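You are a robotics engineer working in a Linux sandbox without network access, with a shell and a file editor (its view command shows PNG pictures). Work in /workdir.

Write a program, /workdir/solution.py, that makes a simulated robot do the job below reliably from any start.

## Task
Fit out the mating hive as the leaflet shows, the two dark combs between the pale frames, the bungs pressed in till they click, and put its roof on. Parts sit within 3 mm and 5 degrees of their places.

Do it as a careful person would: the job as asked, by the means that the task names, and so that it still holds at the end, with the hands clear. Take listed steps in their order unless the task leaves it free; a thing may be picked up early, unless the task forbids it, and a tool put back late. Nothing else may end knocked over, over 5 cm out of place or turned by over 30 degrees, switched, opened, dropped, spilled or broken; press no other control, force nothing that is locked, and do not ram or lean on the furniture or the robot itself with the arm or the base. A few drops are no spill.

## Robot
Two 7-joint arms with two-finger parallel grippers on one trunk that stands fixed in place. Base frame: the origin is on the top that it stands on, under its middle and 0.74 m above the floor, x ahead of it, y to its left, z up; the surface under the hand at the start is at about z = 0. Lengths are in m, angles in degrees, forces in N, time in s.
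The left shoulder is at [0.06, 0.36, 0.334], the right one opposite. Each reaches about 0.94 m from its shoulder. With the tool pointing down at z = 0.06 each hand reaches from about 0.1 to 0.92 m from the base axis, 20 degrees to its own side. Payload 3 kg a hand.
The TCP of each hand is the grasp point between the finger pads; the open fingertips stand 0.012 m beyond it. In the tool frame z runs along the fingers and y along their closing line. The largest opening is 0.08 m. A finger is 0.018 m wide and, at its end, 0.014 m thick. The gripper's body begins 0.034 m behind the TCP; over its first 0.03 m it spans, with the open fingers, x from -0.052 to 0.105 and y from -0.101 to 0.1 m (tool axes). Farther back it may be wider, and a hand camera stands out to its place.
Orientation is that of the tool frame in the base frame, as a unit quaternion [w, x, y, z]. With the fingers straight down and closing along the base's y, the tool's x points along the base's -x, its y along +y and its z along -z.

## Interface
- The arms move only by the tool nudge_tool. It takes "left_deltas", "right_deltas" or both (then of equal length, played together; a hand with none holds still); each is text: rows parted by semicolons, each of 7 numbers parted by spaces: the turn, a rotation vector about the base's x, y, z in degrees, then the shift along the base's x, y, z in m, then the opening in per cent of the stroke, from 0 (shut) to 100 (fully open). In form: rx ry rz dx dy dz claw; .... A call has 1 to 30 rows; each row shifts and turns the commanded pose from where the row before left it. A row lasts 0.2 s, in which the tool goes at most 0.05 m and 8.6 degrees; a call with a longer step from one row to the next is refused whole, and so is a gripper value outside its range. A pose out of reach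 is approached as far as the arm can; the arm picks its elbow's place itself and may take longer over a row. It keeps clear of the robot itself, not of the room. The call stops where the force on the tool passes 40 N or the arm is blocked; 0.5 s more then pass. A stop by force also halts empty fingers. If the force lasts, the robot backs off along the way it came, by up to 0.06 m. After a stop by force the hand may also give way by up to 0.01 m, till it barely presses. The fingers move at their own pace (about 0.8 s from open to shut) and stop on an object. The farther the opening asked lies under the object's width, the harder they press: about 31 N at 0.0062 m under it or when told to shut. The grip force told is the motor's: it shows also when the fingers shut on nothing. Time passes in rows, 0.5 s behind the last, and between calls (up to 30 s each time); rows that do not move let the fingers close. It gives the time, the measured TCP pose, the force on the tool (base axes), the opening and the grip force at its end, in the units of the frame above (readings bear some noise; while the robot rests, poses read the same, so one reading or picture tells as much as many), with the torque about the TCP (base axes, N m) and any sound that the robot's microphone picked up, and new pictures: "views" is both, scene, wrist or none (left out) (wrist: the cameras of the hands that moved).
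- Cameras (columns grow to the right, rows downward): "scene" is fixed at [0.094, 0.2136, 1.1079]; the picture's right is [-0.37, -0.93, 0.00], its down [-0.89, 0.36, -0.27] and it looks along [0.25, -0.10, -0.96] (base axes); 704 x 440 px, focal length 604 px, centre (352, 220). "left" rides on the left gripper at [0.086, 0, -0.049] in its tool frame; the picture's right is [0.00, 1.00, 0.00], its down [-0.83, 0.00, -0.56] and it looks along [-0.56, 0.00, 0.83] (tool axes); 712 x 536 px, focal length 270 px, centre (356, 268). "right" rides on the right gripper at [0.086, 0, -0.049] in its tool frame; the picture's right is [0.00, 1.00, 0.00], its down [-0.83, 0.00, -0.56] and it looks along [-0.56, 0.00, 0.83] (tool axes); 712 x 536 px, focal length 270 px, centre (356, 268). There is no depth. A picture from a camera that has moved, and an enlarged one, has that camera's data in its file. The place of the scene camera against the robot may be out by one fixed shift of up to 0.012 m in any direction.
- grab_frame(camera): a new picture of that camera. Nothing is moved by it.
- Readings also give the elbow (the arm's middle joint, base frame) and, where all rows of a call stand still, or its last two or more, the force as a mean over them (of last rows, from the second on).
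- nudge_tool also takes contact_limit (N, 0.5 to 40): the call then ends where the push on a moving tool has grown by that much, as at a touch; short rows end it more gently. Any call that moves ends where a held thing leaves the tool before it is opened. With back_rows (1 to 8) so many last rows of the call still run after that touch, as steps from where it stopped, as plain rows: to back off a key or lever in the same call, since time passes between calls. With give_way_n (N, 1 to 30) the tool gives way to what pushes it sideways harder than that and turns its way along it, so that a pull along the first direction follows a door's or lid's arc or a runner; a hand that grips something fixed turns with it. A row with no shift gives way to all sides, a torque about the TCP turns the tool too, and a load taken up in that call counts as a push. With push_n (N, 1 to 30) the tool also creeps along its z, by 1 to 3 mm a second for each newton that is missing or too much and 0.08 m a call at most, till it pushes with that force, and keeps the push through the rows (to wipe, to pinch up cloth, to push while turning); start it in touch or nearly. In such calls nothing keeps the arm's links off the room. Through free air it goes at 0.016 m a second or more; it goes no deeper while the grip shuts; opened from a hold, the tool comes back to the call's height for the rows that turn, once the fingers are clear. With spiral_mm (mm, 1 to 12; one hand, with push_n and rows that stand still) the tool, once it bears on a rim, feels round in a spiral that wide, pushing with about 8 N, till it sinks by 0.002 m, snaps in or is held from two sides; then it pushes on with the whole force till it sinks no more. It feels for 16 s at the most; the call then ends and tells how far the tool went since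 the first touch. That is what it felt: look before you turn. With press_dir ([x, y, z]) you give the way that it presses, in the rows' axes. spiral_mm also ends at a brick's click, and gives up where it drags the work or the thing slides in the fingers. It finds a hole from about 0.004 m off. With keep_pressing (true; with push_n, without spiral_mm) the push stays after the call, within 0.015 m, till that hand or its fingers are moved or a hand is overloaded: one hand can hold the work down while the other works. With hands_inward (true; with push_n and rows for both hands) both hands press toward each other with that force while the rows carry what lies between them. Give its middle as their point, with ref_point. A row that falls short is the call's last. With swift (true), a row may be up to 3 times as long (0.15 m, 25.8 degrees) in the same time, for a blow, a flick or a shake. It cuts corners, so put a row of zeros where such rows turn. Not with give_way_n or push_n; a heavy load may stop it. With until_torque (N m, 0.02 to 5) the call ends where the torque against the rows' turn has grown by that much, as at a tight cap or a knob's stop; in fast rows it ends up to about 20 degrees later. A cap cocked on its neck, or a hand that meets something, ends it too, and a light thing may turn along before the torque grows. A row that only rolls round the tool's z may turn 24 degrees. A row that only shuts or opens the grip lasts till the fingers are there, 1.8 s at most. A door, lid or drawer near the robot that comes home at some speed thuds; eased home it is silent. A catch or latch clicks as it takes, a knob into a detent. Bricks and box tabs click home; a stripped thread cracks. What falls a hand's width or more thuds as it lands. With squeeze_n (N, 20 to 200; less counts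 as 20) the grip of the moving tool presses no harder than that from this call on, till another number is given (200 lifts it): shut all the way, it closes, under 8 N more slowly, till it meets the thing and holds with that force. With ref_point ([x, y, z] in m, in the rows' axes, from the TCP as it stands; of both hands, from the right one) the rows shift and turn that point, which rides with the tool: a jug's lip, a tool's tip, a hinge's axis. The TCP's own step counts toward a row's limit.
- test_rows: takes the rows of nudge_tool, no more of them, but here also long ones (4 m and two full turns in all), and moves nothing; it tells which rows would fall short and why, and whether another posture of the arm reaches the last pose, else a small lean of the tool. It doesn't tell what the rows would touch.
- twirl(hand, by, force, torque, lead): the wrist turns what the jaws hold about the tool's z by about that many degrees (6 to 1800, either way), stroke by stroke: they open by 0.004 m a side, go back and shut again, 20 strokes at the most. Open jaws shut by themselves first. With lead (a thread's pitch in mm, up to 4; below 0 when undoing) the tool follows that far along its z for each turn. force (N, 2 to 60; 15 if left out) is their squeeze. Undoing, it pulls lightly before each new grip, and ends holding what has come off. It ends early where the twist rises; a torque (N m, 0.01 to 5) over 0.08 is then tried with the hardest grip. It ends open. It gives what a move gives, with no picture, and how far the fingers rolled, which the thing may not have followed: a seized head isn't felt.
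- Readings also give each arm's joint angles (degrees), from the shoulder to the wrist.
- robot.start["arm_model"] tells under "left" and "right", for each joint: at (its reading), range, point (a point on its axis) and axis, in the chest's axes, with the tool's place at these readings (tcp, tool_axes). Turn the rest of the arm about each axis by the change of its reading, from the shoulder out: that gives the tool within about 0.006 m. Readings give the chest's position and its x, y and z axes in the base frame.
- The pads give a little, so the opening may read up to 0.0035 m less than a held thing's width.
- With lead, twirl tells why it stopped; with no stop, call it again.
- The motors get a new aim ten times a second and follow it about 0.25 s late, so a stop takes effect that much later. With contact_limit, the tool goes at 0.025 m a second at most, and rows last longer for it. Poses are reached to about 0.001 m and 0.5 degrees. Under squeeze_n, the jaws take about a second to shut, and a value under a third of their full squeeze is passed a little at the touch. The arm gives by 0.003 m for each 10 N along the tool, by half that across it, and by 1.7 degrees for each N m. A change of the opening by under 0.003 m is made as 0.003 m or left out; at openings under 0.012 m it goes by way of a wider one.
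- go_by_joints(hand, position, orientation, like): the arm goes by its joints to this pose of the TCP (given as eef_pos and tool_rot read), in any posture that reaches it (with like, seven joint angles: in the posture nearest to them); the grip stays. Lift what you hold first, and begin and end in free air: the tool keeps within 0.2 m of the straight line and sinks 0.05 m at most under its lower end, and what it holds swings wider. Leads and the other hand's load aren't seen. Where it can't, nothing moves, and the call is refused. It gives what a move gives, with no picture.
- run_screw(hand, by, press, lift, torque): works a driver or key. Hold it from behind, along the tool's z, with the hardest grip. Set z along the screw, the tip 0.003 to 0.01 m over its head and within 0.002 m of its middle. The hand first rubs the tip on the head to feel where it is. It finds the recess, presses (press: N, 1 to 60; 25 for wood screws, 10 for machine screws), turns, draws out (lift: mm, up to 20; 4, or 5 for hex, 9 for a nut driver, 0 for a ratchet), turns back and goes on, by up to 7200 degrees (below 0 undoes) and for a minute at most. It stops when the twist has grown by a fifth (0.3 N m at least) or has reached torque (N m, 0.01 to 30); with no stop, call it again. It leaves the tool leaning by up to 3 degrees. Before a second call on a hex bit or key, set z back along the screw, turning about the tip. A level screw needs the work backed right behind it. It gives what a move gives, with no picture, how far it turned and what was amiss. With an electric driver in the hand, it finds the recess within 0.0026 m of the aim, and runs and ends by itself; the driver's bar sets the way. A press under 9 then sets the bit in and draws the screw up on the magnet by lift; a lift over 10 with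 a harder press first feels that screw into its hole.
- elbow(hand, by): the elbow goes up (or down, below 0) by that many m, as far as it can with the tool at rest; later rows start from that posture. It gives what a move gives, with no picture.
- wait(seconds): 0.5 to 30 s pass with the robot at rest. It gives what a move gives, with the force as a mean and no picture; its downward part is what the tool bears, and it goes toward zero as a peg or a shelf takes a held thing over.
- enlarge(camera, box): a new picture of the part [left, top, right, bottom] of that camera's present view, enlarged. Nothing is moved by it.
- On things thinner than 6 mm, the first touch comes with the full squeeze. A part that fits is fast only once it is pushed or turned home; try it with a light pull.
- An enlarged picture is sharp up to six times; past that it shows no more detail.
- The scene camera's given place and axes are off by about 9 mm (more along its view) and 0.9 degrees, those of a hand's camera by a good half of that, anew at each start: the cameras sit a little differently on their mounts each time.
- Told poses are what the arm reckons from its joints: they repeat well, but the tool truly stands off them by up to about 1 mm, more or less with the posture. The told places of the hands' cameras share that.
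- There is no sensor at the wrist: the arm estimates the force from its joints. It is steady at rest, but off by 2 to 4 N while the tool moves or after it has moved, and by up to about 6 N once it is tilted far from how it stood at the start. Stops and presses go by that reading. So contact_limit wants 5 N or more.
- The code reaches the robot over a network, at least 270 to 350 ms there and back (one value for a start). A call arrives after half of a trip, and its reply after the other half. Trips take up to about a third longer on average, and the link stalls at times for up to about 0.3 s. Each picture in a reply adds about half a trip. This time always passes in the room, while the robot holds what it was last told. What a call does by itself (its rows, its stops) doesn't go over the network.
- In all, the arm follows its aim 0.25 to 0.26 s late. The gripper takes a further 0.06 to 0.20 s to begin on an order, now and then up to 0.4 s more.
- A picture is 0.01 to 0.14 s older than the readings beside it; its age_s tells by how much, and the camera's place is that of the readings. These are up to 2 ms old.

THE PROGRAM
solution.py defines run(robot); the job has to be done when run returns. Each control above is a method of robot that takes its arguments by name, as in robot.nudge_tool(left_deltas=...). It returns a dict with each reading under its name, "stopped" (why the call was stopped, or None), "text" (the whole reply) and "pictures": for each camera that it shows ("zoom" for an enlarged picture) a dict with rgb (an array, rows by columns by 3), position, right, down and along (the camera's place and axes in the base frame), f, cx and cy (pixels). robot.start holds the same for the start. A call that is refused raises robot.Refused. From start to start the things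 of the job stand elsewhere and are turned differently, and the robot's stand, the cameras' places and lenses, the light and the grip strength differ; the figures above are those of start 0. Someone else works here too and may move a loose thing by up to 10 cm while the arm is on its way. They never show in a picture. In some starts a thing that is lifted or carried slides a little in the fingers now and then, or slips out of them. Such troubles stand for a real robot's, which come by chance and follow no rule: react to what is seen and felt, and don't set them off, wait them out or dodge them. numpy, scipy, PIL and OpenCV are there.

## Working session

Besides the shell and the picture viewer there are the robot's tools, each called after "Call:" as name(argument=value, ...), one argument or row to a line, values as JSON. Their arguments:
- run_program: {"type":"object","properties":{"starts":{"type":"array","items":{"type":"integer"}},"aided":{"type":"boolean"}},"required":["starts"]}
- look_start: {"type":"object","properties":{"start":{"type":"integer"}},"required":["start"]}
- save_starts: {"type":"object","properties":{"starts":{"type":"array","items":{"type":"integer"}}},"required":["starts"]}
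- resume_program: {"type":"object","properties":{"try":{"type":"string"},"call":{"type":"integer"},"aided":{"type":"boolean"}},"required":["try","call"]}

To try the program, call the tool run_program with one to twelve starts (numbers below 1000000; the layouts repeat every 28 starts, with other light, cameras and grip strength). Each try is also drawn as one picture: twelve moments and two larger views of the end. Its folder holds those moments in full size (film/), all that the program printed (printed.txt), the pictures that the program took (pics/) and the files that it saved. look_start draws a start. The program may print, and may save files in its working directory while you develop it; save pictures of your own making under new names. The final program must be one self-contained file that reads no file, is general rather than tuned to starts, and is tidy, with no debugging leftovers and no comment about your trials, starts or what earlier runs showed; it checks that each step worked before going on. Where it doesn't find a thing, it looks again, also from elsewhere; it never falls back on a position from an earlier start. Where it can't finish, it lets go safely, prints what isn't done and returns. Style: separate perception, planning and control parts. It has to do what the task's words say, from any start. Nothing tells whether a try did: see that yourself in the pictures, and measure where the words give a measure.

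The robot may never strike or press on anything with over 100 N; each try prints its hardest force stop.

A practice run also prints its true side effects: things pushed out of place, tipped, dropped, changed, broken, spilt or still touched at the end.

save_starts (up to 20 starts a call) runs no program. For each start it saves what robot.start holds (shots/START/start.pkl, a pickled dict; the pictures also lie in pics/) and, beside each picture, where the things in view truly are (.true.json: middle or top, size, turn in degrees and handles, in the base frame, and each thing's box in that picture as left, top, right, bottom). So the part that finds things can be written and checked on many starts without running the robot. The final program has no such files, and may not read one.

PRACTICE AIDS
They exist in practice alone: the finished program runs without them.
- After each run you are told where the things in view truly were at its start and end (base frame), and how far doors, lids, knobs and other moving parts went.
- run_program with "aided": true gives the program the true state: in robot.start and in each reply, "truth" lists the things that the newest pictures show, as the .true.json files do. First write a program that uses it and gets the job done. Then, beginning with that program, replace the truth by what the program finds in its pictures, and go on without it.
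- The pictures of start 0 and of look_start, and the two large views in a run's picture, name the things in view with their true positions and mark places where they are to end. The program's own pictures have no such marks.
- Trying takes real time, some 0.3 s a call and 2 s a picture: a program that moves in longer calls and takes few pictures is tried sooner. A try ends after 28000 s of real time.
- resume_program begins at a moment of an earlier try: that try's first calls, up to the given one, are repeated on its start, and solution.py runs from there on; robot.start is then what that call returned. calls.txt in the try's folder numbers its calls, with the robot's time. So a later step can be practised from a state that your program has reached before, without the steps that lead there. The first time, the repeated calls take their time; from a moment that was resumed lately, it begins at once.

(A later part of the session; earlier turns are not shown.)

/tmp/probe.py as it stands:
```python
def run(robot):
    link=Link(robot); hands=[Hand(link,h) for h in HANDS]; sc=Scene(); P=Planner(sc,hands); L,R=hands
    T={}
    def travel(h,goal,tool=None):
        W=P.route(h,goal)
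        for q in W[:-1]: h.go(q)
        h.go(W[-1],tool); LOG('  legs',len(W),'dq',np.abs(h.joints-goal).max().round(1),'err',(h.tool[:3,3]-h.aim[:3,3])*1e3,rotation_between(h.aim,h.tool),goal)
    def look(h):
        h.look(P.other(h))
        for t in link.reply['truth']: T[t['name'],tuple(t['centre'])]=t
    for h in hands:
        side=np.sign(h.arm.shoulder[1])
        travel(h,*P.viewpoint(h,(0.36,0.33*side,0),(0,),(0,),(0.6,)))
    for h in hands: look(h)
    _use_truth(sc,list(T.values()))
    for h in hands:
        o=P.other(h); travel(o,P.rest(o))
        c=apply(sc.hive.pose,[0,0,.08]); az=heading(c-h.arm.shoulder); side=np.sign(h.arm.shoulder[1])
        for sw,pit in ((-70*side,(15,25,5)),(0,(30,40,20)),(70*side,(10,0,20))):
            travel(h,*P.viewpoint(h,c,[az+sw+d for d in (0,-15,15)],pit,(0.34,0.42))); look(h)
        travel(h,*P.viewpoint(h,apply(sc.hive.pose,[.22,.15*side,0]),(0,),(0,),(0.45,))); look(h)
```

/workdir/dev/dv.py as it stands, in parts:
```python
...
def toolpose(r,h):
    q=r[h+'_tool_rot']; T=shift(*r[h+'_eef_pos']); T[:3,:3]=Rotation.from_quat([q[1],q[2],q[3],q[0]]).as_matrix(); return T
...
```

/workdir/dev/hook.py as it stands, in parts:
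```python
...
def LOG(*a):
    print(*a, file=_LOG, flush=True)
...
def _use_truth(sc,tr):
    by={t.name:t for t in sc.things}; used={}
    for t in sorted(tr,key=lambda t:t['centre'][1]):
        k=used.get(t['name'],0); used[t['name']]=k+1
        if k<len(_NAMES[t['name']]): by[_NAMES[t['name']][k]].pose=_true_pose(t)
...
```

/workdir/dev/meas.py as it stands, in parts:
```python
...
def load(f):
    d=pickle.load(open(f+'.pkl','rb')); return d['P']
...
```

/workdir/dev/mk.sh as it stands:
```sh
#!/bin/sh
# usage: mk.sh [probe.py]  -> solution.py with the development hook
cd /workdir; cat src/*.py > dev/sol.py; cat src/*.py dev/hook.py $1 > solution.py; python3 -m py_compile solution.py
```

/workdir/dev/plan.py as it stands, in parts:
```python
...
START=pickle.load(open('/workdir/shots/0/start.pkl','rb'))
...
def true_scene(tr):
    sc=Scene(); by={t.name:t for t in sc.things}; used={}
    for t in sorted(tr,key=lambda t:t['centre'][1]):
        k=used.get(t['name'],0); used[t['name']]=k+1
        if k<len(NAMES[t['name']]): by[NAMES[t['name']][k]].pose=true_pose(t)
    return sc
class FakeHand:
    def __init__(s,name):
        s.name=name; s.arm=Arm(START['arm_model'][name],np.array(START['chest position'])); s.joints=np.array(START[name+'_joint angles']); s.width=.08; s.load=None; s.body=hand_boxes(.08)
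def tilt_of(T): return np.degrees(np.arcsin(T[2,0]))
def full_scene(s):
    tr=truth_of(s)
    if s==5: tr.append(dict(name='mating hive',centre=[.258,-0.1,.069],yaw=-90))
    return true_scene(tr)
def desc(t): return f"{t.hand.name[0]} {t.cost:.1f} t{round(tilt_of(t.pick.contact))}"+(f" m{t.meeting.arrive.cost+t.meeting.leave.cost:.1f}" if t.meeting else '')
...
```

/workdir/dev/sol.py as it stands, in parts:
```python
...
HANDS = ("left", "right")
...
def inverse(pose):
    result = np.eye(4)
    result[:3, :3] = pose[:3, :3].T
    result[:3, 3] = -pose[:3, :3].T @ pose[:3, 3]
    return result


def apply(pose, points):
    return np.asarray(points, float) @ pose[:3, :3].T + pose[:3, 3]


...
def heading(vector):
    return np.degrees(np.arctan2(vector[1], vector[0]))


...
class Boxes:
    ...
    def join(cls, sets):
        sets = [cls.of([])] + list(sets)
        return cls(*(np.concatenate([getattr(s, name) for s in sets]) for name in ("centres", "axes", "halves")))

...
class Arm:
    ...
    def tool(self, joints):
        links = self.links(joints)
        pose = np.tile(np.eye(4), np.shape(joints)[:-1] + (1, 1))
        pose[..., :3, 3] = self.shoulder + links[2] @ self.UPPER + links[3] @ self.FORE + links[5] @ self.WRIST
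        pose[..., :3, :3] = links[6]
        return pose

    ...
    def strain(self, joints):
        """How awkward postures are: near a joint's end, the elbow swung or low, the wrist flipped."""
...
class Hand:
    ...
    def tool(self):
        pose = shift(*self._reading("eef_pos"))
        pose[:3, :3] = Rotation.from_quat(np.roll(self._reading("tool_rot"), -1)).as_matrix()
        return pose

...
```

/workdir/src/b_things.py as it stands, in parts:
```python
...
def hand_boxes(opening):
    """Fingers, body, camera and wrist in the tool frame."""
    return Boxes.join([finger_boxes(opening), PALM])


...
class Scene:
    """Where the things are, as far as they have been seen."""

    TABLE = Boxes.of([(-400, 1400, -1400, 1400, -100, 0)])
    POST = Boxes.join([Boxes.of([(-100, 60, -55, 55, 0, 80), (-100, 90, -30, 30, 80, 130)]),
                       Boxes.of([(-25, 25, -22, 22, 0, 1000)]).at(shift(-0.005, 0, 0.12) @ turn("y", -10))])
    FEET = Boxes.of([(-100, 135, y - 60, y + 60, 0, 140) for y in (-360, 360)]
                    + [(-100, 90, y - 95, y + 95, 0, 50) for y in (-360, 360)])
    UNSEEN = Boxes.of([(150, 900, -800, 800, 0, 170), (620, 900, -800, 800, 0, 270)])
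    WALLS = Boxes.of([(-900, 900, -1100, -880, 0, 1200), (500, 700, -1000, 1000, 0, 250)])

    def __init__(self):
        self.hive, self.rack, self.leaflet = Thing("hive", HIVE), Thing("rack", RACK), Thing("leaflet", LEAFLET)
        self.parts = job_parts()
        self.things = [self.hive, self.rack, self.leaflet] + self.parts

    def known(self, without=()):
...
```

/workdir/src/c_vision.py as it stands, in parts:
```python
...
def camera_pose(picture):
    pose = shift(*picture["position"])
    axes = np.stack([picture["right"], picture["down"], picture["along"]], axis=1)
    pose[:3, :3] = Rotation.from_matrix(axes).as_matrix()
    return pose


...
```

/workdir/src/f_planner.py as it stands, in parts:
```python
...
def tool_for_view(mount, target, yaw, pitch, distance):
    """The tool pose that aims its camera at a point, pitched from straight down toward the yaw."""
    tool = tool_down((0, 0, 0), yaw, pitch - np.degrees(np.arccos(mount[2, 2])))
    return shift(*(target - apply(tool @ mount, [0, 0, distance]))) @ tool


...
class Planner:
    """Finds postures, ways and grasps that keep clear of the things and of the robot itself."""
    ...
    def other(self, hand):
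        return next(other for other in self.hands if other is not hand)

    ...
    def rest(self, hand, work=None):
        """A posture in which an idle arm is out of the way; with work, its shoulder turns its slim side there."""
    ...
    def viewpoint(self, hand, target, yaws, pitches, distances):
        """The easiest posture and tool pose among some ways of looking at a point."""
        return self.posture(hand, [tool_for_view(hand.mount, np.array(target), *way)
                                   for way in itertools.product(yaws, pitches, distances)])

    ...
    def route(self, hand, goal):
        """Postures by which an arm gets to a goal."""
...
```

```bash
cd /workdir && python3 - <<'E'
p='src/f_planner.py'; s=open(p).read()
s=s.replace("pitch - np.degrees(np.arccos(mount[2, 2])))","np.degrees(np.arccos(mount[2, 2])) - pitch)")
open(p,'w').write(s)
p='src/b_things.py'; s=open(p).read()
s=s.replace("(620, 900, -800, 800, 0, 270)])","(620, 900, -800, 800, 0, 270), (-900, 900, -900, -680, 0, 1200)])")
open(p,'w').write(s)
p='dev/plan.py'; s=open(p).read()
s=s.replace("s.body=hand_boxes(.08)","s.body=hand_boxes(.08); s.mount=inverse(toolpose(START,name))@camera_pose(START['pictures'][name])")
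s=s.replace("    return true_scene(tr)","    if s==14: tr.append(dict(name='entrance gate',centre=[.158,.175,.004],yaw=-45,tilt=76))\n    return true_scene(tr)")
open(p,'w').write(s)
s=open('/tmp/probe.py').read()
s=s.replace("(0.36,0.33*side,0),(0,),(0,),(0.6,)","(0.34,0.33*side,0),(0,),(0,),(0.58,)").replace("    _use_truth(sc,list(T.values()))","    _use_truth(sc,list(T.values())); LOG(list(T.values()))")
open('/tmp/probe.py','w').write(s)
E
sh dev/mk.sh /tmp/probe.py; cd dev; cat > sv.py <<'E'
from plan import *
for s in (1,0,14,5,26,9,3):
    full=full_scene(s); sc=Scene(); hands=[FakeHand(h) for h in HANDS]; P=Planner(sc,hands); S=pickle.load(open(f'../shots/{s}/start.pkl','rb')); out=[]; t0=time.time()
    for h in hands: h.joints=np.array(S[h.name+'_joint angles'])
    def travel(h,goal,tool=None):
        W=P.route(h,goal); h.joints=goal; T=h.arm.tool(goal); out.append(f"{h.name[0]}{len(W)} {h.arm.strain(goal):.1f} y{heading(-T[:,0]):.0f} z{T[2,3]:.2f}")
    for h in hands:
        side=np.sign(h.arm.shoulder[1]); travel(h,*P.viewpoint(h,(0.34,0.33*side,0),(0,),(0,),(0.58,)))
    sc.hive.pose=full.hive.pose; sc.leaflet.pose=full.leaflet.pose
    for h in hands:
        o=P.other(h); travel(o,P.rest(o))
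        c=apply(sc.hive.pose,[0,0,.08]); az=heading(c-h.arm.shoulder); side=np.sign(h.arm.shoulder[1])
        for sw,pit in ((-70*side,(15,25,5)),(0,(30,40,20)),(70*side,(10,0,20))):
            try: travel(h,*P.viewpoint(h,c,[az+sw+d for d in (0,-15,15)],pit,(0.34,0.42)))
            except Trouble as e: out.append('XX')
        travel(h,*P.viewpoint(h,apply(sc.hive.pose,[.22,.15*side,0]),(0,),(0,),(0.45,)))
    print(s,f'{time.time()-t0:.1f}s','|'.join(out))
E
python3 sv.py
```

```text
Traceback (most recent call last):
  File "/workdir/dev/sv.py", line 16, in <module>
    travel(h,*P.viewpoint(h,apply(sc.hive.pose,[.22,.15*side,0]),(0,),(0,),(0.45,)))
              ~~~~~~~~~~~^^^^^^^^^^^^^^^^^^^^^^^^^^^^^^^^^^^^^^^^^^^^^^^^^^^^^^^^^^
  File "/workdir/dev/sol.py", line 961, in viewpoint
    return self.posture(hand, [tool_for_view(hand.mount, np.array(target), *way)
           ~~~~~~~~~~~~^^^^^^^^^^^^^^^^^^^^^^^^^^^^^^^^^^^^^^^^^^^^^^^^^^^^^^^^^
  File "/workdir/dev/sol.py", line 957, in posture
    raise Trouble(f"the {hand.name} arm has no clear posture there")
sol.Trouble: the right arm has no clear posture there
```

```bash
cd /workdir && python3 - <<'E'
for p in ('dev/sv.py','/tmp/probe.py'):
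    s=open(p).read()
    s=s.replace("[.22,.15*side,0]),(0,),(0,),(0.45,)","[.22,.15*side,0]),range(0,360,45),(0,),(0.45,)")
    s=s.replace("((-70*side,(15,25,5)),(0,(30,40,20)),(70*side,(10,0,20)))","((-70*side,(15,25,5)),(0,(30,40,20)),(70*side,(20,10,30)))").replace("(0,-15,15)],pit,(0.34,0.42)","(0,-20,20)],pit,(0.34,0.42,0.5)")
    open(p,'w').write(s)
E
sh dev/mk.sh /tmp/probe.py; cd dev; python3 sv.py
```

```text
1 0.6s l1 0.0 y0 z0.49|r1 0.0 y-0 z0.49|r1 0.0 y-0 z0.41|l1 0.0 y-81 z0.33|l1 0.1 y-51 z0.33|l1 0.0 y19 z0.33|l1 0.1 y90 z0.36|l1 0.0 y42 z0.41|r1 0.0 y115 z0.40|r1 0.0 y85 z0.46|r1 0.0 y15 z0.33|r1 0.1 y-45 z0.36
0 0.5s l1 0.0 y0 z0.49|r1 0.0 y-0 z0.49|r1 0.0 y-0 z0.41|l1 0.0 y-94 z0.33|l1 0.0 y-64 z0.41|l1 0.0 y6 z0.33|l1 0.1 y45 z0.36|l1 0.0 y31 z0.41|r1 0.0 y110 z0.33|r1 0.0 y80 z0.46|r1 0.0 y10 z0.33|r1 0.1 y-45 z0.36
14 0.5s l1 0.0 y0 z0.49|r1 0.0 y-0 z0.49|r1 0.0 y-24 z0.41|l1 0.0 y-112 z0.33|l1 0.0 y-82 z0.32|l1 0.0 y-12 z0.41|l1 0.0 y0 z0.36|l1 0.0 y7 z0.41|r1 0.0 y105 z0.47|r1 0.1 y75 z0.48|r1 0.0 y5 z0.33|r1 0.0 y0 z0.36
5 0.6s l1 0.0 y0 z0.49|r1 0.0 y-0 z0.49|r1 0.0 y-31 z0.41|l1 0.0 y-115 z0.33|l1 0.0 y-85 z0.46|l1 0.0 y-15 z0.33|l1 0.0 y-0 z0.36|l1 0.0 y0 z0.41|r1 0.0 y100 z0.47|r1 0.1 y70 z0.48|r1 0.0 y0 z0.33|r1 0.0 y0 z0.36
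26 0.6s l1 0.0 y0 z0.49|r1 0.0 y-0 z0.49|r1 0.0 y-42 z0.41|l1 0.0 y-119 z0.33|l1 0.0 y-89 z0.46|l1 0.0 y-19 z0.33|l1 0.2 y45 z0.36|l1 0.0 y0 z0.41|r1 0.1 y87 z0.41|r1 0.1 y57 z0.48|r1 0.0 y-13 z0.33|r1 0.0 y-45 z0.36
9 0.5s l1 0.0 y0 z0.49|r1 0.0 y-0 z0.49|r1 0.0 y-47 z0.41|l1 0.0 y-121 z0.40|l1 0.0 y-91 z0.46|l1 0.0 y-21 z0.33|l1 0.1 y45 z0.36|l1 0.0 y0 z0.41|r1 0.1 y77 z0.49|r1 0.2 y47 z0.48|r1 0.0 y-23 z0.41|r1 0.1 y-90 z0.36
3 0.6s l1 0.0 y0 z0.49|r1 0.0 y-0 z0.49|r1 0.0 y-42 z0.41|l1 0.0 y-115 z0.33|l1 0.0 y-85 z0.46|l1 0.0 y-15 z0.33|l1 0.1 y45 z0.36|l1 0.0 y0 z0.41|r1 0.1 y81 z0.49|r1 0.1 y51 z0.48|r1 0.0 y-19 z0.33|r1 0.1 y-90 z0.36
```

Call:
run_program(
  starts=[14,5,9,1,16,0,22,11,27,24],
  aided=true,
)

```text
start 14: the program crashed; ended at 8 s after 5 calls; force stops 0; side effects: none; picture: runs/014_start14/film.png
truly, at the start (base frame, m): foundation frame middle [0.478, 0.343, 0.058], turned -91.0 degrees; comb frame middle [0.476, 0.263, 0.058], turned -91.0 degrees; comb frame middle [0.475, 0.223, 0.058], turned -91.0 degrees; foundation frame middle [0.477, 0.303, 0.058], turned -91.0 degrees; queen excluder middle [0.475, 0.183, 0.064], turned -91.0 degrees; syrup feeder middle [0.45, 0.041, 0.053], turned 100.0 degrees; crown board middle [0.239, -0.385, 0.013], turned -92.0 degrees; hive roof middle [0.444, -0.343, 0.032], turned -86.0 degrees; cork bung middle [0.345, 0.191, 0.012], turned -116.0 degrees; cork bung middle [0.299, 0.34, 0.012], turned 42.0 degrees; frame rack middle [0.476, 0.243, 0.014], turned -91.0 degrees; leaflet middle [0.676, -0.033, 0.133], turned -88.0 degrees; mating hive middle [0.258, -0.05, 0.069], turned -90.0 degrees
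truly, at the end (base frame, m): foundation frame middle [0.478, 0.343, 0.058], turned -91.0 degrees; comb frame middle [0.476, 0.263, 0.058], turned -91.0 degrees; comb frame middle [0.475, 0.223, 0.058], turned -91.0 degrees; foundation frame middle [0.477, 0.303, 0.058], turned -91.0 degrees; queen excluder middle [0.475, 0.183, 0.064], turned -91.0 degrees; entrance gate middle [0.158, 0.175, 0.004], turned -45.0 degrees; syrup feeder middle [0.45, 0.041, 0.053], turned 100.0 degrees; crown board middle [0.239, -0.385, 0.013], turned -92.0 degrees; hive roof middle [0.444, -0.343, 0.032], turned -86.0 degrees; cork bung middle [0.345, 0.191, 0.012], turned -116.0 degrees; cork bung middle [0.299, 0.34, 0.012], turned 42.0 degrees
Traceback (most recent call last):
  File "solution.py", line 1356, in run
    c=apply(sc.hive.pose,[0,0,.08]); az=heading(c-h.arm.shoulder); side=np.sign(h.arm.shoulder[1])
  File "solution.py", line 54, in apply
    return np.asarray(points, float) @ pose[:3, :3].T + pose[:3, 3]
                                       ~~~~^^^^^^^^
TypeError: 'NoneType' object is not subscriptable

start 5: the program crashed; ended at 8 s after 5 calls; force stops 0; side effects: none; picture: runs/014_start5/film.png
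truly, at the start (base frame, m): foundation frame middle [0.466, 0.316, 0.058], turned -101.0 degrees; comb frame middle [0.45, 0.238, 0.058], turned -101.0 degrees; comb frame middle [0.443, 0.198, 0.058], turned -101.0 degrees; foundation frame middle [0.458, 0.277, 0.058], turned -101.0 degrees; queen excluder middle [0.435, 0.159, 0.064], turned -101.0 degrees; entrance gate middle [0.49, -0.002, 0.004], turned -168.0 degrees; syrup feeder middle [0.11, 0.121, 0.053], turned 156.0 degrees; crown board middle [0.232, -0.41, 0.013], turned -108.0 degrees; hive roof middle [0.463, -0.205, 0.032], turned -90.0 degrees; cork bung middle [0.219, 0.235, 0.012], turned 18.0 degrees; cork bung middle [0.282, 0.231, 0.012], turned -95.0 degrees; leaflet middle [0.674, -0.098, 0.133], turned -89.0 degrees; frame rack middle [0.446, 0.218, 0.014], turned -101.0 degrees
truly, at the end (base frame, m): foundation frame middle [0.466, 0.316, 0.058], turned -101.0 degrees; comb frame middle [0.45, 0.238, 0.058], turned -101.0 degrees; comb frame middle [0.443, 0.198, 0.058], turned -101.0 degrees; foundation frame middle [0.458, 0.277, 0.058], turned -101.0 degrees; queen excluder middle [0.435, 0.159, 0.064], turned -101.0 degrees; entrance gate middle [0.49, -0.002, 0.004], turned -168.0 degrees; syrup feeder middle [0.11, 0.121, 0.053], turned 156.0 degrees; crown board middle [0.232, -0.41, 0.013], turned -108.0 degrees; hive roof middle [0.463, -0.205, 0.032], turned -90.0 degrees; cork bung middle [0.219, 0.235, 0.012], turned 18.0 degrees; cork bung middle [0.282, 0.231, 0.012], turned -95.0 degrees
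Traceback (most recent call last):
  File "solution.py", line 1356, in run
    c=apply(sc.hive.pose,[0,0,.08]); az=heading(c-h.arm.shoulder); side=np.sign(h.arm.shoulder[1])
  File "solution.py", line 54, in apply
    return np.asarray(points, float) @ pose[:3, :3].T + pose[:3, 3]
                                       ~~~~^^^^^^^^
TypeError: 'NoneType' object is not subscriptable

start 9: the program crashed; ended at 8 s after 5 calls; force stops 0; side effects: none; picture: runs/014_start9/film.png
truly, at the start (base frame, m): foundation frame middle [0.461, 0.16, 0.058], turned -81.0 degrees; comb frame middle [0.474, 0.081, 0.058], turned -81.0 degrees; comb frame middle [0.48, 0.041, 0.058], turned -81.0 degrees; foundation frame middle [0.467, 0.12, 0.058], turned -81.0 degrees; queen excluder middle [0.486, 0.002, 0.064], turned -81.0 degrees; entrance gate middle [0.552, -0.29, 0.004], turned 1.0 degrees; syrup feeder middle [0.437, -0.241, 0.053], turned -156.0 degrees; crown board middle [0.194, -0.519, 0.013], turned 12.0 degrees; hive roof middle [0.469, -0.553, 0.032], turned -95.0 degrees; cork bung middle [0.335, -0.024, 0.012], turned -97.0 degrees; cork bung middle [0.254, 0.058, 0.012], turned -32.0 degrees; leaflet middle [0.684, -0.25, 0.133], turned -90.0 degrees; frame rack middle [0.477, 0.061, 0.014], turned -81.0 degrees; mating hive middle [0.258, -0.25, 0.069], turned -90.0 degrees
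truly, at the end (base frame, m): foundation frame middle [0.461, 0.16, 0.058], turned -81.0 degrees; comb frame middle [0.474, 0.081, 0.058], turned -81.0 degrees; comb frame middle [0.48, 0.041, 0.058], turned -81.0 degrees; foundation frame middle [0.467, 0.12, 0.058], turned -81.0 degrees; queen excluder middle [0.486, 0.002, 0.064], turned -81.0 degrees; entrance gate middle [0.552, -0.29, 0.004], turned 1.0 degrees; syrup feeder middle [0.437, -0.241, 0.053], turned -156.0 degrees; crown board middle [0.194, -0.519, 0.013], turned 12.0 degrees; hive roof middle [0.469, -0.553, 0.032], turned -95.0 degrees; cork bung middle [0.335, -0.024, 0.012], turned -97.0 degrees; cork bung middle [0.254, 0.058, 0.012], turned -32.0 degrees; mating hive middle [0.258, -0.25, 0.069], turned -90.0 degrees
Traceback (most recent call last):
  File "solution.py", line 1356, in run
    c=apply(sc.hive.pose,[0,0,.08]); az=heading(c-h.arm.shoulder); side=np.sign(h.arm.shoulder[1])
  File "solution.py", line 54, in apply
    return np.asarray(points, float) @ pose[:3, :3].T + pose[:3, 3]
                                       ~~~~^^^^^^^^
TypeError: 'NoneType' object is not subscriptable

start 1: the program crashed; ended at 8 s after 5 calls; force stops 0; side effects: none; picture: runs/014_start1/film.png
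truly, at the start (base frame, m): foundation frame middle [0.479, 0.619, 0.058], turned -74.0 degrees; comb frame middle [0.502, 0.542, 0.058], turned -74.0 degrees; comb frame middle [0.513, 0.504, 0.058], turned -74.0 degrees; foundation frame middle [0.49, 0.58, 0.058], turned -74.0 degrees; queen excluder middle [0.524, 0.465, 0.064], turned -74.0 degrees; entrance gate middle [0.509, 0.287, 0.004], turned 102.0 degrees; syrup feeder middle [0.321, 0.399, 0.053], turned -88.0 degrees; crown board middle [0.203, -0.086, 0.013], turned -69.0 degrees; hive roof middle [0.511, -0.089, 0.032], turned -97.0 degrees; cork bung middle [0.279, 0.493, 0.012], turned -20.0 degrees; cork bung middle [0.268, 0.596, 0.012], turned -8.0 degrees; leaflet middle [0.737, 0.215, 0.133], turned -90.0 degrees; frame rack middle [0.507, 0.523, 0.014], turned -74.0 degrees; mating hive middle [0.307, 0.2, 0.069], turned -90.0 degrees
truly, at the end (base frame, m): foundation frame middle [0.479, 0.619, 0.058], turned -74.0 degrees; comb frame middle [0.502, 0.542, 0.058], turned -74.0 degrees; comb frame middle [0.513, 0.504, 0.058], turned -74.0 degrees; foundation frame middle [0.49, 0.58, 0.058], turned -74.0 degrees; queen excluder middle [0.524, 0.465, 0.064], turned -74.0 degrees; entrance gate middle [0.509, 0.287, 0.004], turned 102.0 degrees; syrup feeder middle [0.321, 0.399, 0.053], turned -88.0 degrees; crown board middle [0.203, -0.086, 0.013], turned -69.0 degrees; hive roof middle [0.511, -0.089, 0.032], turned -97.0 degrees; cork bung middle [0.279, 0.493, 0.012], turned -20.0 degrees; cork bung middle [0.268, 0.596, 0.012], turned -8.0 degrees
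Traceback (most recent call last):
  File "solution.py", line 1356, in run
    c=apply(sc.hive.pose,[0,0,.08]); az=heading(c-h.arm.shoulder); side=np.sign(h.arm.shoulder[1])
  File "solution.py", line 54, in apply
    return np.asarray(points, float) @ pose[:3, :3].T + pose[:3, 3]
                                       ~~~~^^^^^^^^
TypeError: 'NoneType' object is not subscriptable

start 16: the program crashed; ended at 8 s after 5 calls; force stops 0; side effects: none; picture: runs/014_start16/film.png
truly, at the start (base frame, m): foundation frame middle [0.547, 0.428, 0.058], turned -110.0 degrees; comb frame middle [0.52, 0.352, 0.058], turned -110.0 degrees; comb frame middle [0.506, 0.315, 0.058], turned -110.0 degrees; foundation frame middle [0.533, 0.39, 0.058], turned -110.0 degrees; queen excluder middle [0.493, 0.277, 0.064], turned -110.0 degrees; entrance gate middle [0.469, -0.018, 0.012], turned -13.0 degrees; syrup feeder middle [0.548, -0.038, 0.053], turned 170.0 degrees; crown board middle [0.269, -0.227, 0.013], turned 0.0 degrees; hive roof middle [0.511, -0.347, 0.032], turned -90.0 degrees; cork bung middle [0.373, 0.231, 0.012], turned -69.0 degrees; cork bung middle [0.264, 0.353, 0.012], turned -93.0 degrees; frame rack middle [0.513, 0.334, 0.014], turned -110.0 degrees; mating hive middle [0.308, 0.0, 0.069], turned -90.0 degrees; leaflet middle [0.734, 0.0, 0.133], turned -90.0 degrees
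truly, at the end (base frame, m): foundation frame middle [0.547, 0.428, 0.058], turned -110.0 degrees; comb frame middle [0.52, 0.352, 0.058], turned -110.0 degrees; comb frame middle [0.506, 0.315, 0.058], turned -110.0 degrees; foundation frame middle [0.533, 0.39, 0.058], turned -110.0 degrees; queen excluder middle [0.493, 0.277, 0.064], turned -110.0 degrees; entrance gate middle [0.469, -0.018, 0.012], turned -13.0 degrees; syrup feeder middle [0.548, -0.038, 0.053], turned 170.0 degrees; crown board middle [0.269, -0.227, 0.013], turned 0.0 degrees; hive roof middle [0.511, -0.347, 0.032], turned -90.0 degrees; cork bung middle [0.373, 0.231, 0.012], turned -69.0 degrees; cork bung middle [0.264, 0.353, 0.012], turned -93.0 degrees
Traceback (most recent call last):
  File "solution.py", line 1356, in run
    c=apply(sc.hive.pose,[0,0,.08]); az=heading(c-h.arm.shoulder); side=np.sign(h.arm.shoulder[1])
  File "solution.py", line 54, in apply
    return np.asarray(points, float) @ pose[:3, :3].T + pose[:3, 3]
                                       ~~~~^^^^^^^^
TypeError: 'NoneType' object is not subscriptable

start 0: the program crashed; ended at 8 s after 5 calls; force stops 0; side effects: none; picture: runs/014_start0/film.png
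truly, at the start (base frame, m): foundation frame middle [0.495, 0.434, 0.058], turned -87.0 degrees; comb frame middle [0.5, 0.354, 0.058], turned -87.0 degrees; comb frame middle [0.502, 0.314, 0.058], turned -87.0 degrees; foundation frame middle [0.497, 0.394, 0.058], turned -87.0 degrees; queen excluder middle [0.504, 0.274, 0.064], turned -87.0 degrees; entrance gate middle [0.601, 0.079, 0.004], turned 1.0 degrees; syrup feeder middle [0.507, 0.04, 0.053], turned 175.0 degrees; crown board middle [0.188, -0.143, 0.013], turned 7.0 degrees; hive roof middle [0.524, -0.201, 0.032], turned -91.0 degrees; cork bung middle [0.352, 0.324, 0.012], turned 99.0 degrees; cork bung middle [0.364, 0.47, 0.012], turned -153.0 degrees; leaflet middle [0.734, 0.1, 0.133], turned -90.0 degrees; mating hive middle [0.308, 0.1, 0.069], turned -90.0 degrees; frame rack middle [0.501, 0.334, 0.014], turned -87.0 degrees
truly, at the end (base frame, m): foundation frame middle [0.495, 0.434, 0.058], turned -87.0 degrees; comb frame middle [0.5, 0.354, 0.058], turned -87.0 degrees; comb frame middle [0.502, 0.314, 0.058], turned -87.0 degrees; foundation frame middle [0.497, 0.394, 0.058], turned -87.0 degrees; queen excluder middle [0.504, 0.274, 0.064], turned -87.0 degrees; entrance gate middle [0.601, 0.079, 0.004], turned 1.0 degrees; syrup feeder middle [0.507, 0.04, 0.053], turned 175.0 degrees; crown board middle [0.188, -0.143, 0.013], turned 7.0 degrees; hive roof middle [0.524, -0.201, 0.032], turned -91.0 degrees; cork bung middle [0.352, 0.324, 0.012], turned 99.0 degrees; cork bung middle [0.364, 0.47, 0.012], turned -153.0 degrees
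Traceback (most recent call last):
  File "solution.py", line 1356, in run
    c=apply(sc.hive.pose,[0,0,.08]); az=heading(c-h.arm.shoulder); side=np.sign(h.arm.shoulder[1])
  File "solution.py", line 54, in apply
    return np.asarray(points, float) @ pose[:3, :3].T + pose[:3, 3]
                                       ~~~~^^^^^^^^
TypeError: 'NoneType' object is not subscriptable

start 22: the program crashed; ended at 8 s after 5 calls; force stops 0; side effects: none; picture: runs/014_start22/film.png
truly, at the start (base frame, m): foundation frame middle [0.418, 0.158, 0.058], turned -93.0 degrees; comb frame middle [0.413, 0.078, 0.058], turned -93.0 degrees; comb frame middle [0.411, 0.038, 0.058], turned -93.0 degrees; foundation frame middle [0.415, 0.118, 0.058], turned -93.0 degrees; queen excluder middle [0.408, -0.002, 0.064], turned -93.0 degrees; entrance gate middle [0.6, 0.056, 0.004], turned -84.0 degrees; syrup feeder middle [0.159, -0.005, 0.053], turned 127.0 degrees; crown board middle [0.156, -0.551, 0.013], turned 3.0 degrees; hive roof middle [0.459, -0.557, 0.032], turned 89.0 degrees; cork bung middle [0.269, 0.032, 0.012], turned -90.0 degrees; cork bung middle [0.271, 0.113, 0.012], turned 64.0 degrees; mating hive middle [0.258, -0.25, 0.069], turned -90.0 degrees; leaflet middle [0.672, -0.247, 0.133], turned -91.0 degrees; frame rack middle [0.412, 0.058, 0.014], turned -93.0 degrees
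truly, at the end (base frame, m): foundation frame middle [0.418, 0.158, 0.058], turned -93.0 degrees; comb frame middle [0.413, 0.078, 0.058], turned -93.0 degrees; comb frame middle [0.411, 0.038, 0.058], turned -93.0 degrees; foundation frame middle [0.415, 0.118, 0.058], turned -93.0 degrees; queen excluder middle [0.408, -0.002, 0.064], turned -93.0 degrees; entrance gate middle [0.6, 0.056, 0.004], turned -84.0 degrees; syrup feeder middle [0.159, -0.005, 0.053], turned 127.0 degrees; crown board middle [0.156, -0.551, 0.013], turned 3.0 degrees; hive roof middle [0.459, -0.557, 0.032], turned 89.0 degrees; cork bung middle [0.269, 0.032, 0.012], turned -90.0 degrees; cork bung middle [0.271, 0.113, 0.012], turned 64.0 degrees; mating hive middle [0.258, -0.25, 0.069], turned -90.0 degrees
Traceback (most recent call last):
  File "solution.py", line 1356, in run
    c=apply(sc.hive.pose,[0,0,.08]); az=heading(c-h.arm.shoulder); side=np.sign(h.arm.shoulder[1])
  File "solution.py", line 54, in apply
    return np.asarray(points, float) @ pose[:3, :3].T + pose[:3, 3]
                                       ~~~~^^^^^^^^
TypeError: 'NoneType' object is not subscriptable

start 11: the program crashed; ended at 8 s after 5 calls; force stops 0; side effects: none; picture: runs/014_start11/film.png
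truly, at the start (base frame, m): foundation frame middle [0.487, 0.52, 0.058], turned -78.0 degrees; comb frame middle [0.504, 0.442, 0.058], turned -78.0 degrees; comb frame middle [0.512, 0.403, 0.058], turned -78.0 degrees; foundation frame middle [0.496, 0.481, 0.058], turned -78.0 degrees; queen excluder middle [0.521, 0.364, 0.064], turned -78.0 degrees; entrance gate middle [0.27, 0.493, 0.004], turned -145.0 degrees; syrup feeder middle [0.273, 0.316, 0.053], turned -91.0 degrees; crown board middle [0.174, -0.146, 0.013], turned 171.0 degrees; hive roof middle [0.524, 0.013, 0.032], turned -90.0 degrees; cork bung middle [0.366, 0.417, 0.012], turned -87.0 degrees; cork bung middle [0.371, 0.51, 0.012], turned 122.0 degrees; mating hive middle [0.307, 0.1, 0.069], turned -90.0 degrees; frame rack middle [0.508, 0.423, 0.014], turned -78.0 degrees; leaflet middle [0.737, 0.132, 0.133], turned -90.0 degrees
truly, at the end (base frame, m): foundation frame middle [0.487, 0.52, 0.058], turned -78.0 degrees; comb frame middle [0.504, 0.442, 0.058], turned -78.0 degrees; comb frame middle [0.512, 0.403, 0.058], turned -78.0 degrees; foundation frame middle [0.496, 0.481, 0.058], turned -78.0 degrees; queen excluder middle [0.521, 0.364, 0.064], turned -78.0 degrees; entrance gate middle [0.27, 0.493, 0.004], turned -145.0 degrees; syrup feeder middle [0.273, 0.316, 0.053], turned -91.0 degrees; crown board middle [0.174, -0.146, 0.013], turned 171.0 degrees; hive roof middle [0.524, 0.013, 0.032], turned -90.0 degrees; cork bung middle [0.366, 0.417, 0.012], turned -87.0 degrees; cork bung middle [0.371, 0.51, 0.012], turned 122.0 degrees
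Traceback (most recent call last):
  File "solution.py", line 1356, in run
    c=apply(sc.hive.pose,[0,0,.08]); az=heading(c-h.arm.shoulder); side=np.sign(h.arm.shoulder[1])
  File "solution.py", line 54, in apply
    return np.asarray(points, float) @ pose[:3, :3].T + pose[:3, 3]
                                       ~~~~^^^^^^^^
TypeError: 'NoneType' object is not subscriptable

start 27: the program crashed; ended at 8 s after 5 calls; force stops 0; side effects: none; picture: runs/014_start27/film.png
truly, at the start (base frame, m): foundation frame middle [0.42, 0.163, 0.058], turned -82.0 degrees; comb frame middle [0.431, 0.084, 0.058], turned -82.0 degrees; comb frame middle [0.437, 0.044, 0.058], turned -82.0 degrees; foundation frame middle [0.426, 0.124, 0.058], turned -82.0 degrees; queen excluder middle [0.442, 0.005, 0.064], turned -82.0 degrees; entrance gate middle [0.465, -0.201, 0.004], turned -123.0 degrees; syrup feeder middle [0.426, -0.299, 0.053], turned -178.0 degrees; crown board middle [0.197, -0.529, 0.013], turned -12.0 degrees; hive roof middle [0.47, -0.526, 0.032], turned -93.0 degrees; cork bung middle [0.206, -0.028, 0.012], turned -109.0 degrees; cork bung middle [0.179, 0.04, 0.012], turned -87.0 degrees; frame rack middle [0.434, 0.064, 0.014], turned -82.0 degrees; mating hive middle [0.258, -0.25, 0.069], turned -90.0 degrees; leaflet middle [0.684, -0.25, 0.133], turned -90.0 degrees
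truly, at the end (base frame, m): foundation frame middle [0.42, 0.163, 0.058], turned -82.0 degrees; comb frame middle [0.431, 0.084, 0.058], turned -82.0 degrees; comb frame middle [0.437, 0.044, 0.058], turned -82.0 degrees; foundation frame middle [0.426, 0.124, 0.058], turned -82.0 degrees; queen excluder middle [0.442, 0.005, 0.064], turned -82.0 degrees; entrance gate middle [0.465, -0.201, 0.004], turned -123.0 degrees; syrup feeder middle [0.426, -0.299, 0.053], turned -178.0 degrees; crown board middle [0.197, -0.529, 0.013], turned -12.0 degrees; hive roof middle [0.47, -0.526, 0.032], turned -93.0 degrees; cork bung middle [0.206, -0.028, 0.012], turned -109.0 degrees; cork bung middle [0.179, 0.04, 0.012], turned -87.0 degrees; mating hive middle [0.258, -0.25, 0.069], turned -90.0 degrees
Traceback (most recent call last):
  File "solution.py", line 1356, in run
    c=apply(sc.hive.pose,[0,0,.08]); az=heading(c-h.arm.shoulder); side=np.sign(h.arm.shoulder[1])
  File "solution.py", line 54, in apply
    return np.asarray(points, float) @ pose[:3, :3].T + pose[:3, 3]
                                       ~~~~^^^^^^^^
TypeError: 'NoneType' object is not subscriptable

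start 24: the program crashed; ended at 8 s after 5 calls; force stops 0; side effects: none; picture: runs/014_start24/film.png
truly, at the start (base frame, m): foundation frame middle [0.495, 0.303, 0.058], turned -90.0 degrees; comb frame middle [0.495, 0.223, 0.058], turned -90.0 degrees; comb frame middle [0.495, 0.183, 0.058], turned -90.0 degrees; foundation frame middle [0.495, 0.263, 0.058], turned -90.0 degrees; queen excluder middle [0.496, 0.143, 0.064], turned -90.0 degrees; entrance gate middle [0.163, 0.114, 0.004], turned 40.0 degrees; syrup feeder middle [0.514, -0.078, 0.053], turned -136.0 degrees; crown board middle [0.312, -0.426, 0.013], turned -92.0 degrees; hive roof middle [0.52, -0.327, 0.032], turned 92.0 degrees; cork bung middle [0.314, 0.225, 0.012], turned -73.0 degrees; cork bung middle [0.28, 0.286, 0.012], turned 163.0 degrees; leaflet middle [0.734, -0.1, 0.133], turned -90.0 degrees; frame rack middle [0.495, 0.203, 0.014], turned -90.0 degrees; mating hive middle [0.308, -0.1, 0.069], turned -90.0 degrees
truly, at the end (base frame, m): foundation frame middle [0.495, 0.303, 0.058], turned -90.0 degrees; comb frame middle [0.495, 0.223, 0.058], turned -90.0 degrees; comb frame middle [0.495, 0.183, 0.058], turned -90.0 degrees; foundation frame middle [0.495, 0.263, 0.058], turned -90.0 degrees; queen excluder middle [0.496, 0.143, 0.064], turned -90.0 degrees; entrance gate middle [0.163, 0.114, 0.004], turned 40.0 degrees; syrup feeder middle [0.514, -0.078, 0.053], turned -136.0 degrees; crown board middle [0.312, -0.426, 0.013], turned -92.0 degrees; hive roof middle [0.52, -0.327, 0.032], turned 92.0 degrees; cork bung middle [0.314, 0.225, 0.012], turned -73.0 degrees; cork bung middle [0.28, 0.286, 0.012], turned 163.0 degrees
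Traceback (most recent call last):
  File "solution.py", line 1356, in run
    c=apply(sc.hive.pose,[0,0,.08]); az=heading(c-h.arm.shoulder); side=np.sign(h.arm.shoulder[1])
  File "solution.py", line 54, in apply
    return np.asarray(points, float) @ pose[:3, :3].T + pose[:3, 3]
                                       ~~~~^^^^^^^^
TypeError: 'NoneType' object is not subscriptable
```

```bash
cd /workdir; ls runs | tail -10 | tr '\n' ' '; grep -h legs runs/014_start*/log.txt | awk '{print $2,$4}' | sort | uniq -c | sort -k2,2 -k3,3n | tail -4;  grep -h legs runs/014_start14/log.txt | cut -c1-80
```

```text
014_start0 014_start1 014_start11 014_start14 014_start16 014_start22 014_start24 014_start27 014_start5 014_start9       1 1 1.9
      1 1 2.0
      2 1 2.1
      1 1 2.5
  legs 1 dq 2.5 err [-0.33  0.27 -0.17] [-0.11 -0.16  0.03] [  6.97 -18.5   -2.8
  legs 1 dq 0.2 err [-0.55  0.   -0.16] [-0.29 -0.1  -0.15] [  6.54 -18.38  -2.3
  legs 1 dq 0.6 err [ 0.   0.2 -0.2] [ 0.03  0.23 -0.03] [-17.58 -41.66   1.46 1
```

```bash
cd /workdir; ls; wc -l src/*.py dev/*; ls runs; ls shots | head -50
```

```text
__pycache__
dev
pics
runs
shots
solution.py
src
start0
    162 src/a_geometry.py
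    280 src/b_things.py
    244 src/c_vision.py
    119 src/e_arm.py
    371 src/f_planner.py
    108 src/g_control.py
   1145 dev/a.jpg
  11102 dev/a.png
   1234 dev/b.jpg
      2 dev/build.sh
      1 dev/c2left.npy
     31 dev/cal1.py
     27 dev/dv.py
     54 dev/hook.py
     65 dev/lib0.py
   1393 dev/m0.jpg
   1353 dev/m1.jpg
    706 dev/m2.jpg
     27 dev/m2.py
     33 dev/m3.py
     45 dev/meas.py
      3 dev/mk.sh
     13 dev/mont.py
     47 dev/plan.py
     18 dev/room.py
   1284 dev/sol.py
     17 dev/sv.py
     15 dev/t1.py
     13 dev/t2.py
     15 dev/tab.py
     19 dev/top.py
     32 dev/why.py
  19978 total
002_start1
004_start0
005_start2
006_start22
007_start2
008_start2
009_start2
010_start23
011_start23
012_start23
013_start1
013_start14
013_start5
013_start9
014_start0
014_start1
014_start11
014_start14
014_start16
014_start22
014_start24
014_start27
014_start5
014_start9
0
1
10
11
12
13
14
15
16
17
18
19
2
20
21
22
23
24
25
26
27
3
4
5
6
7
8
9
```

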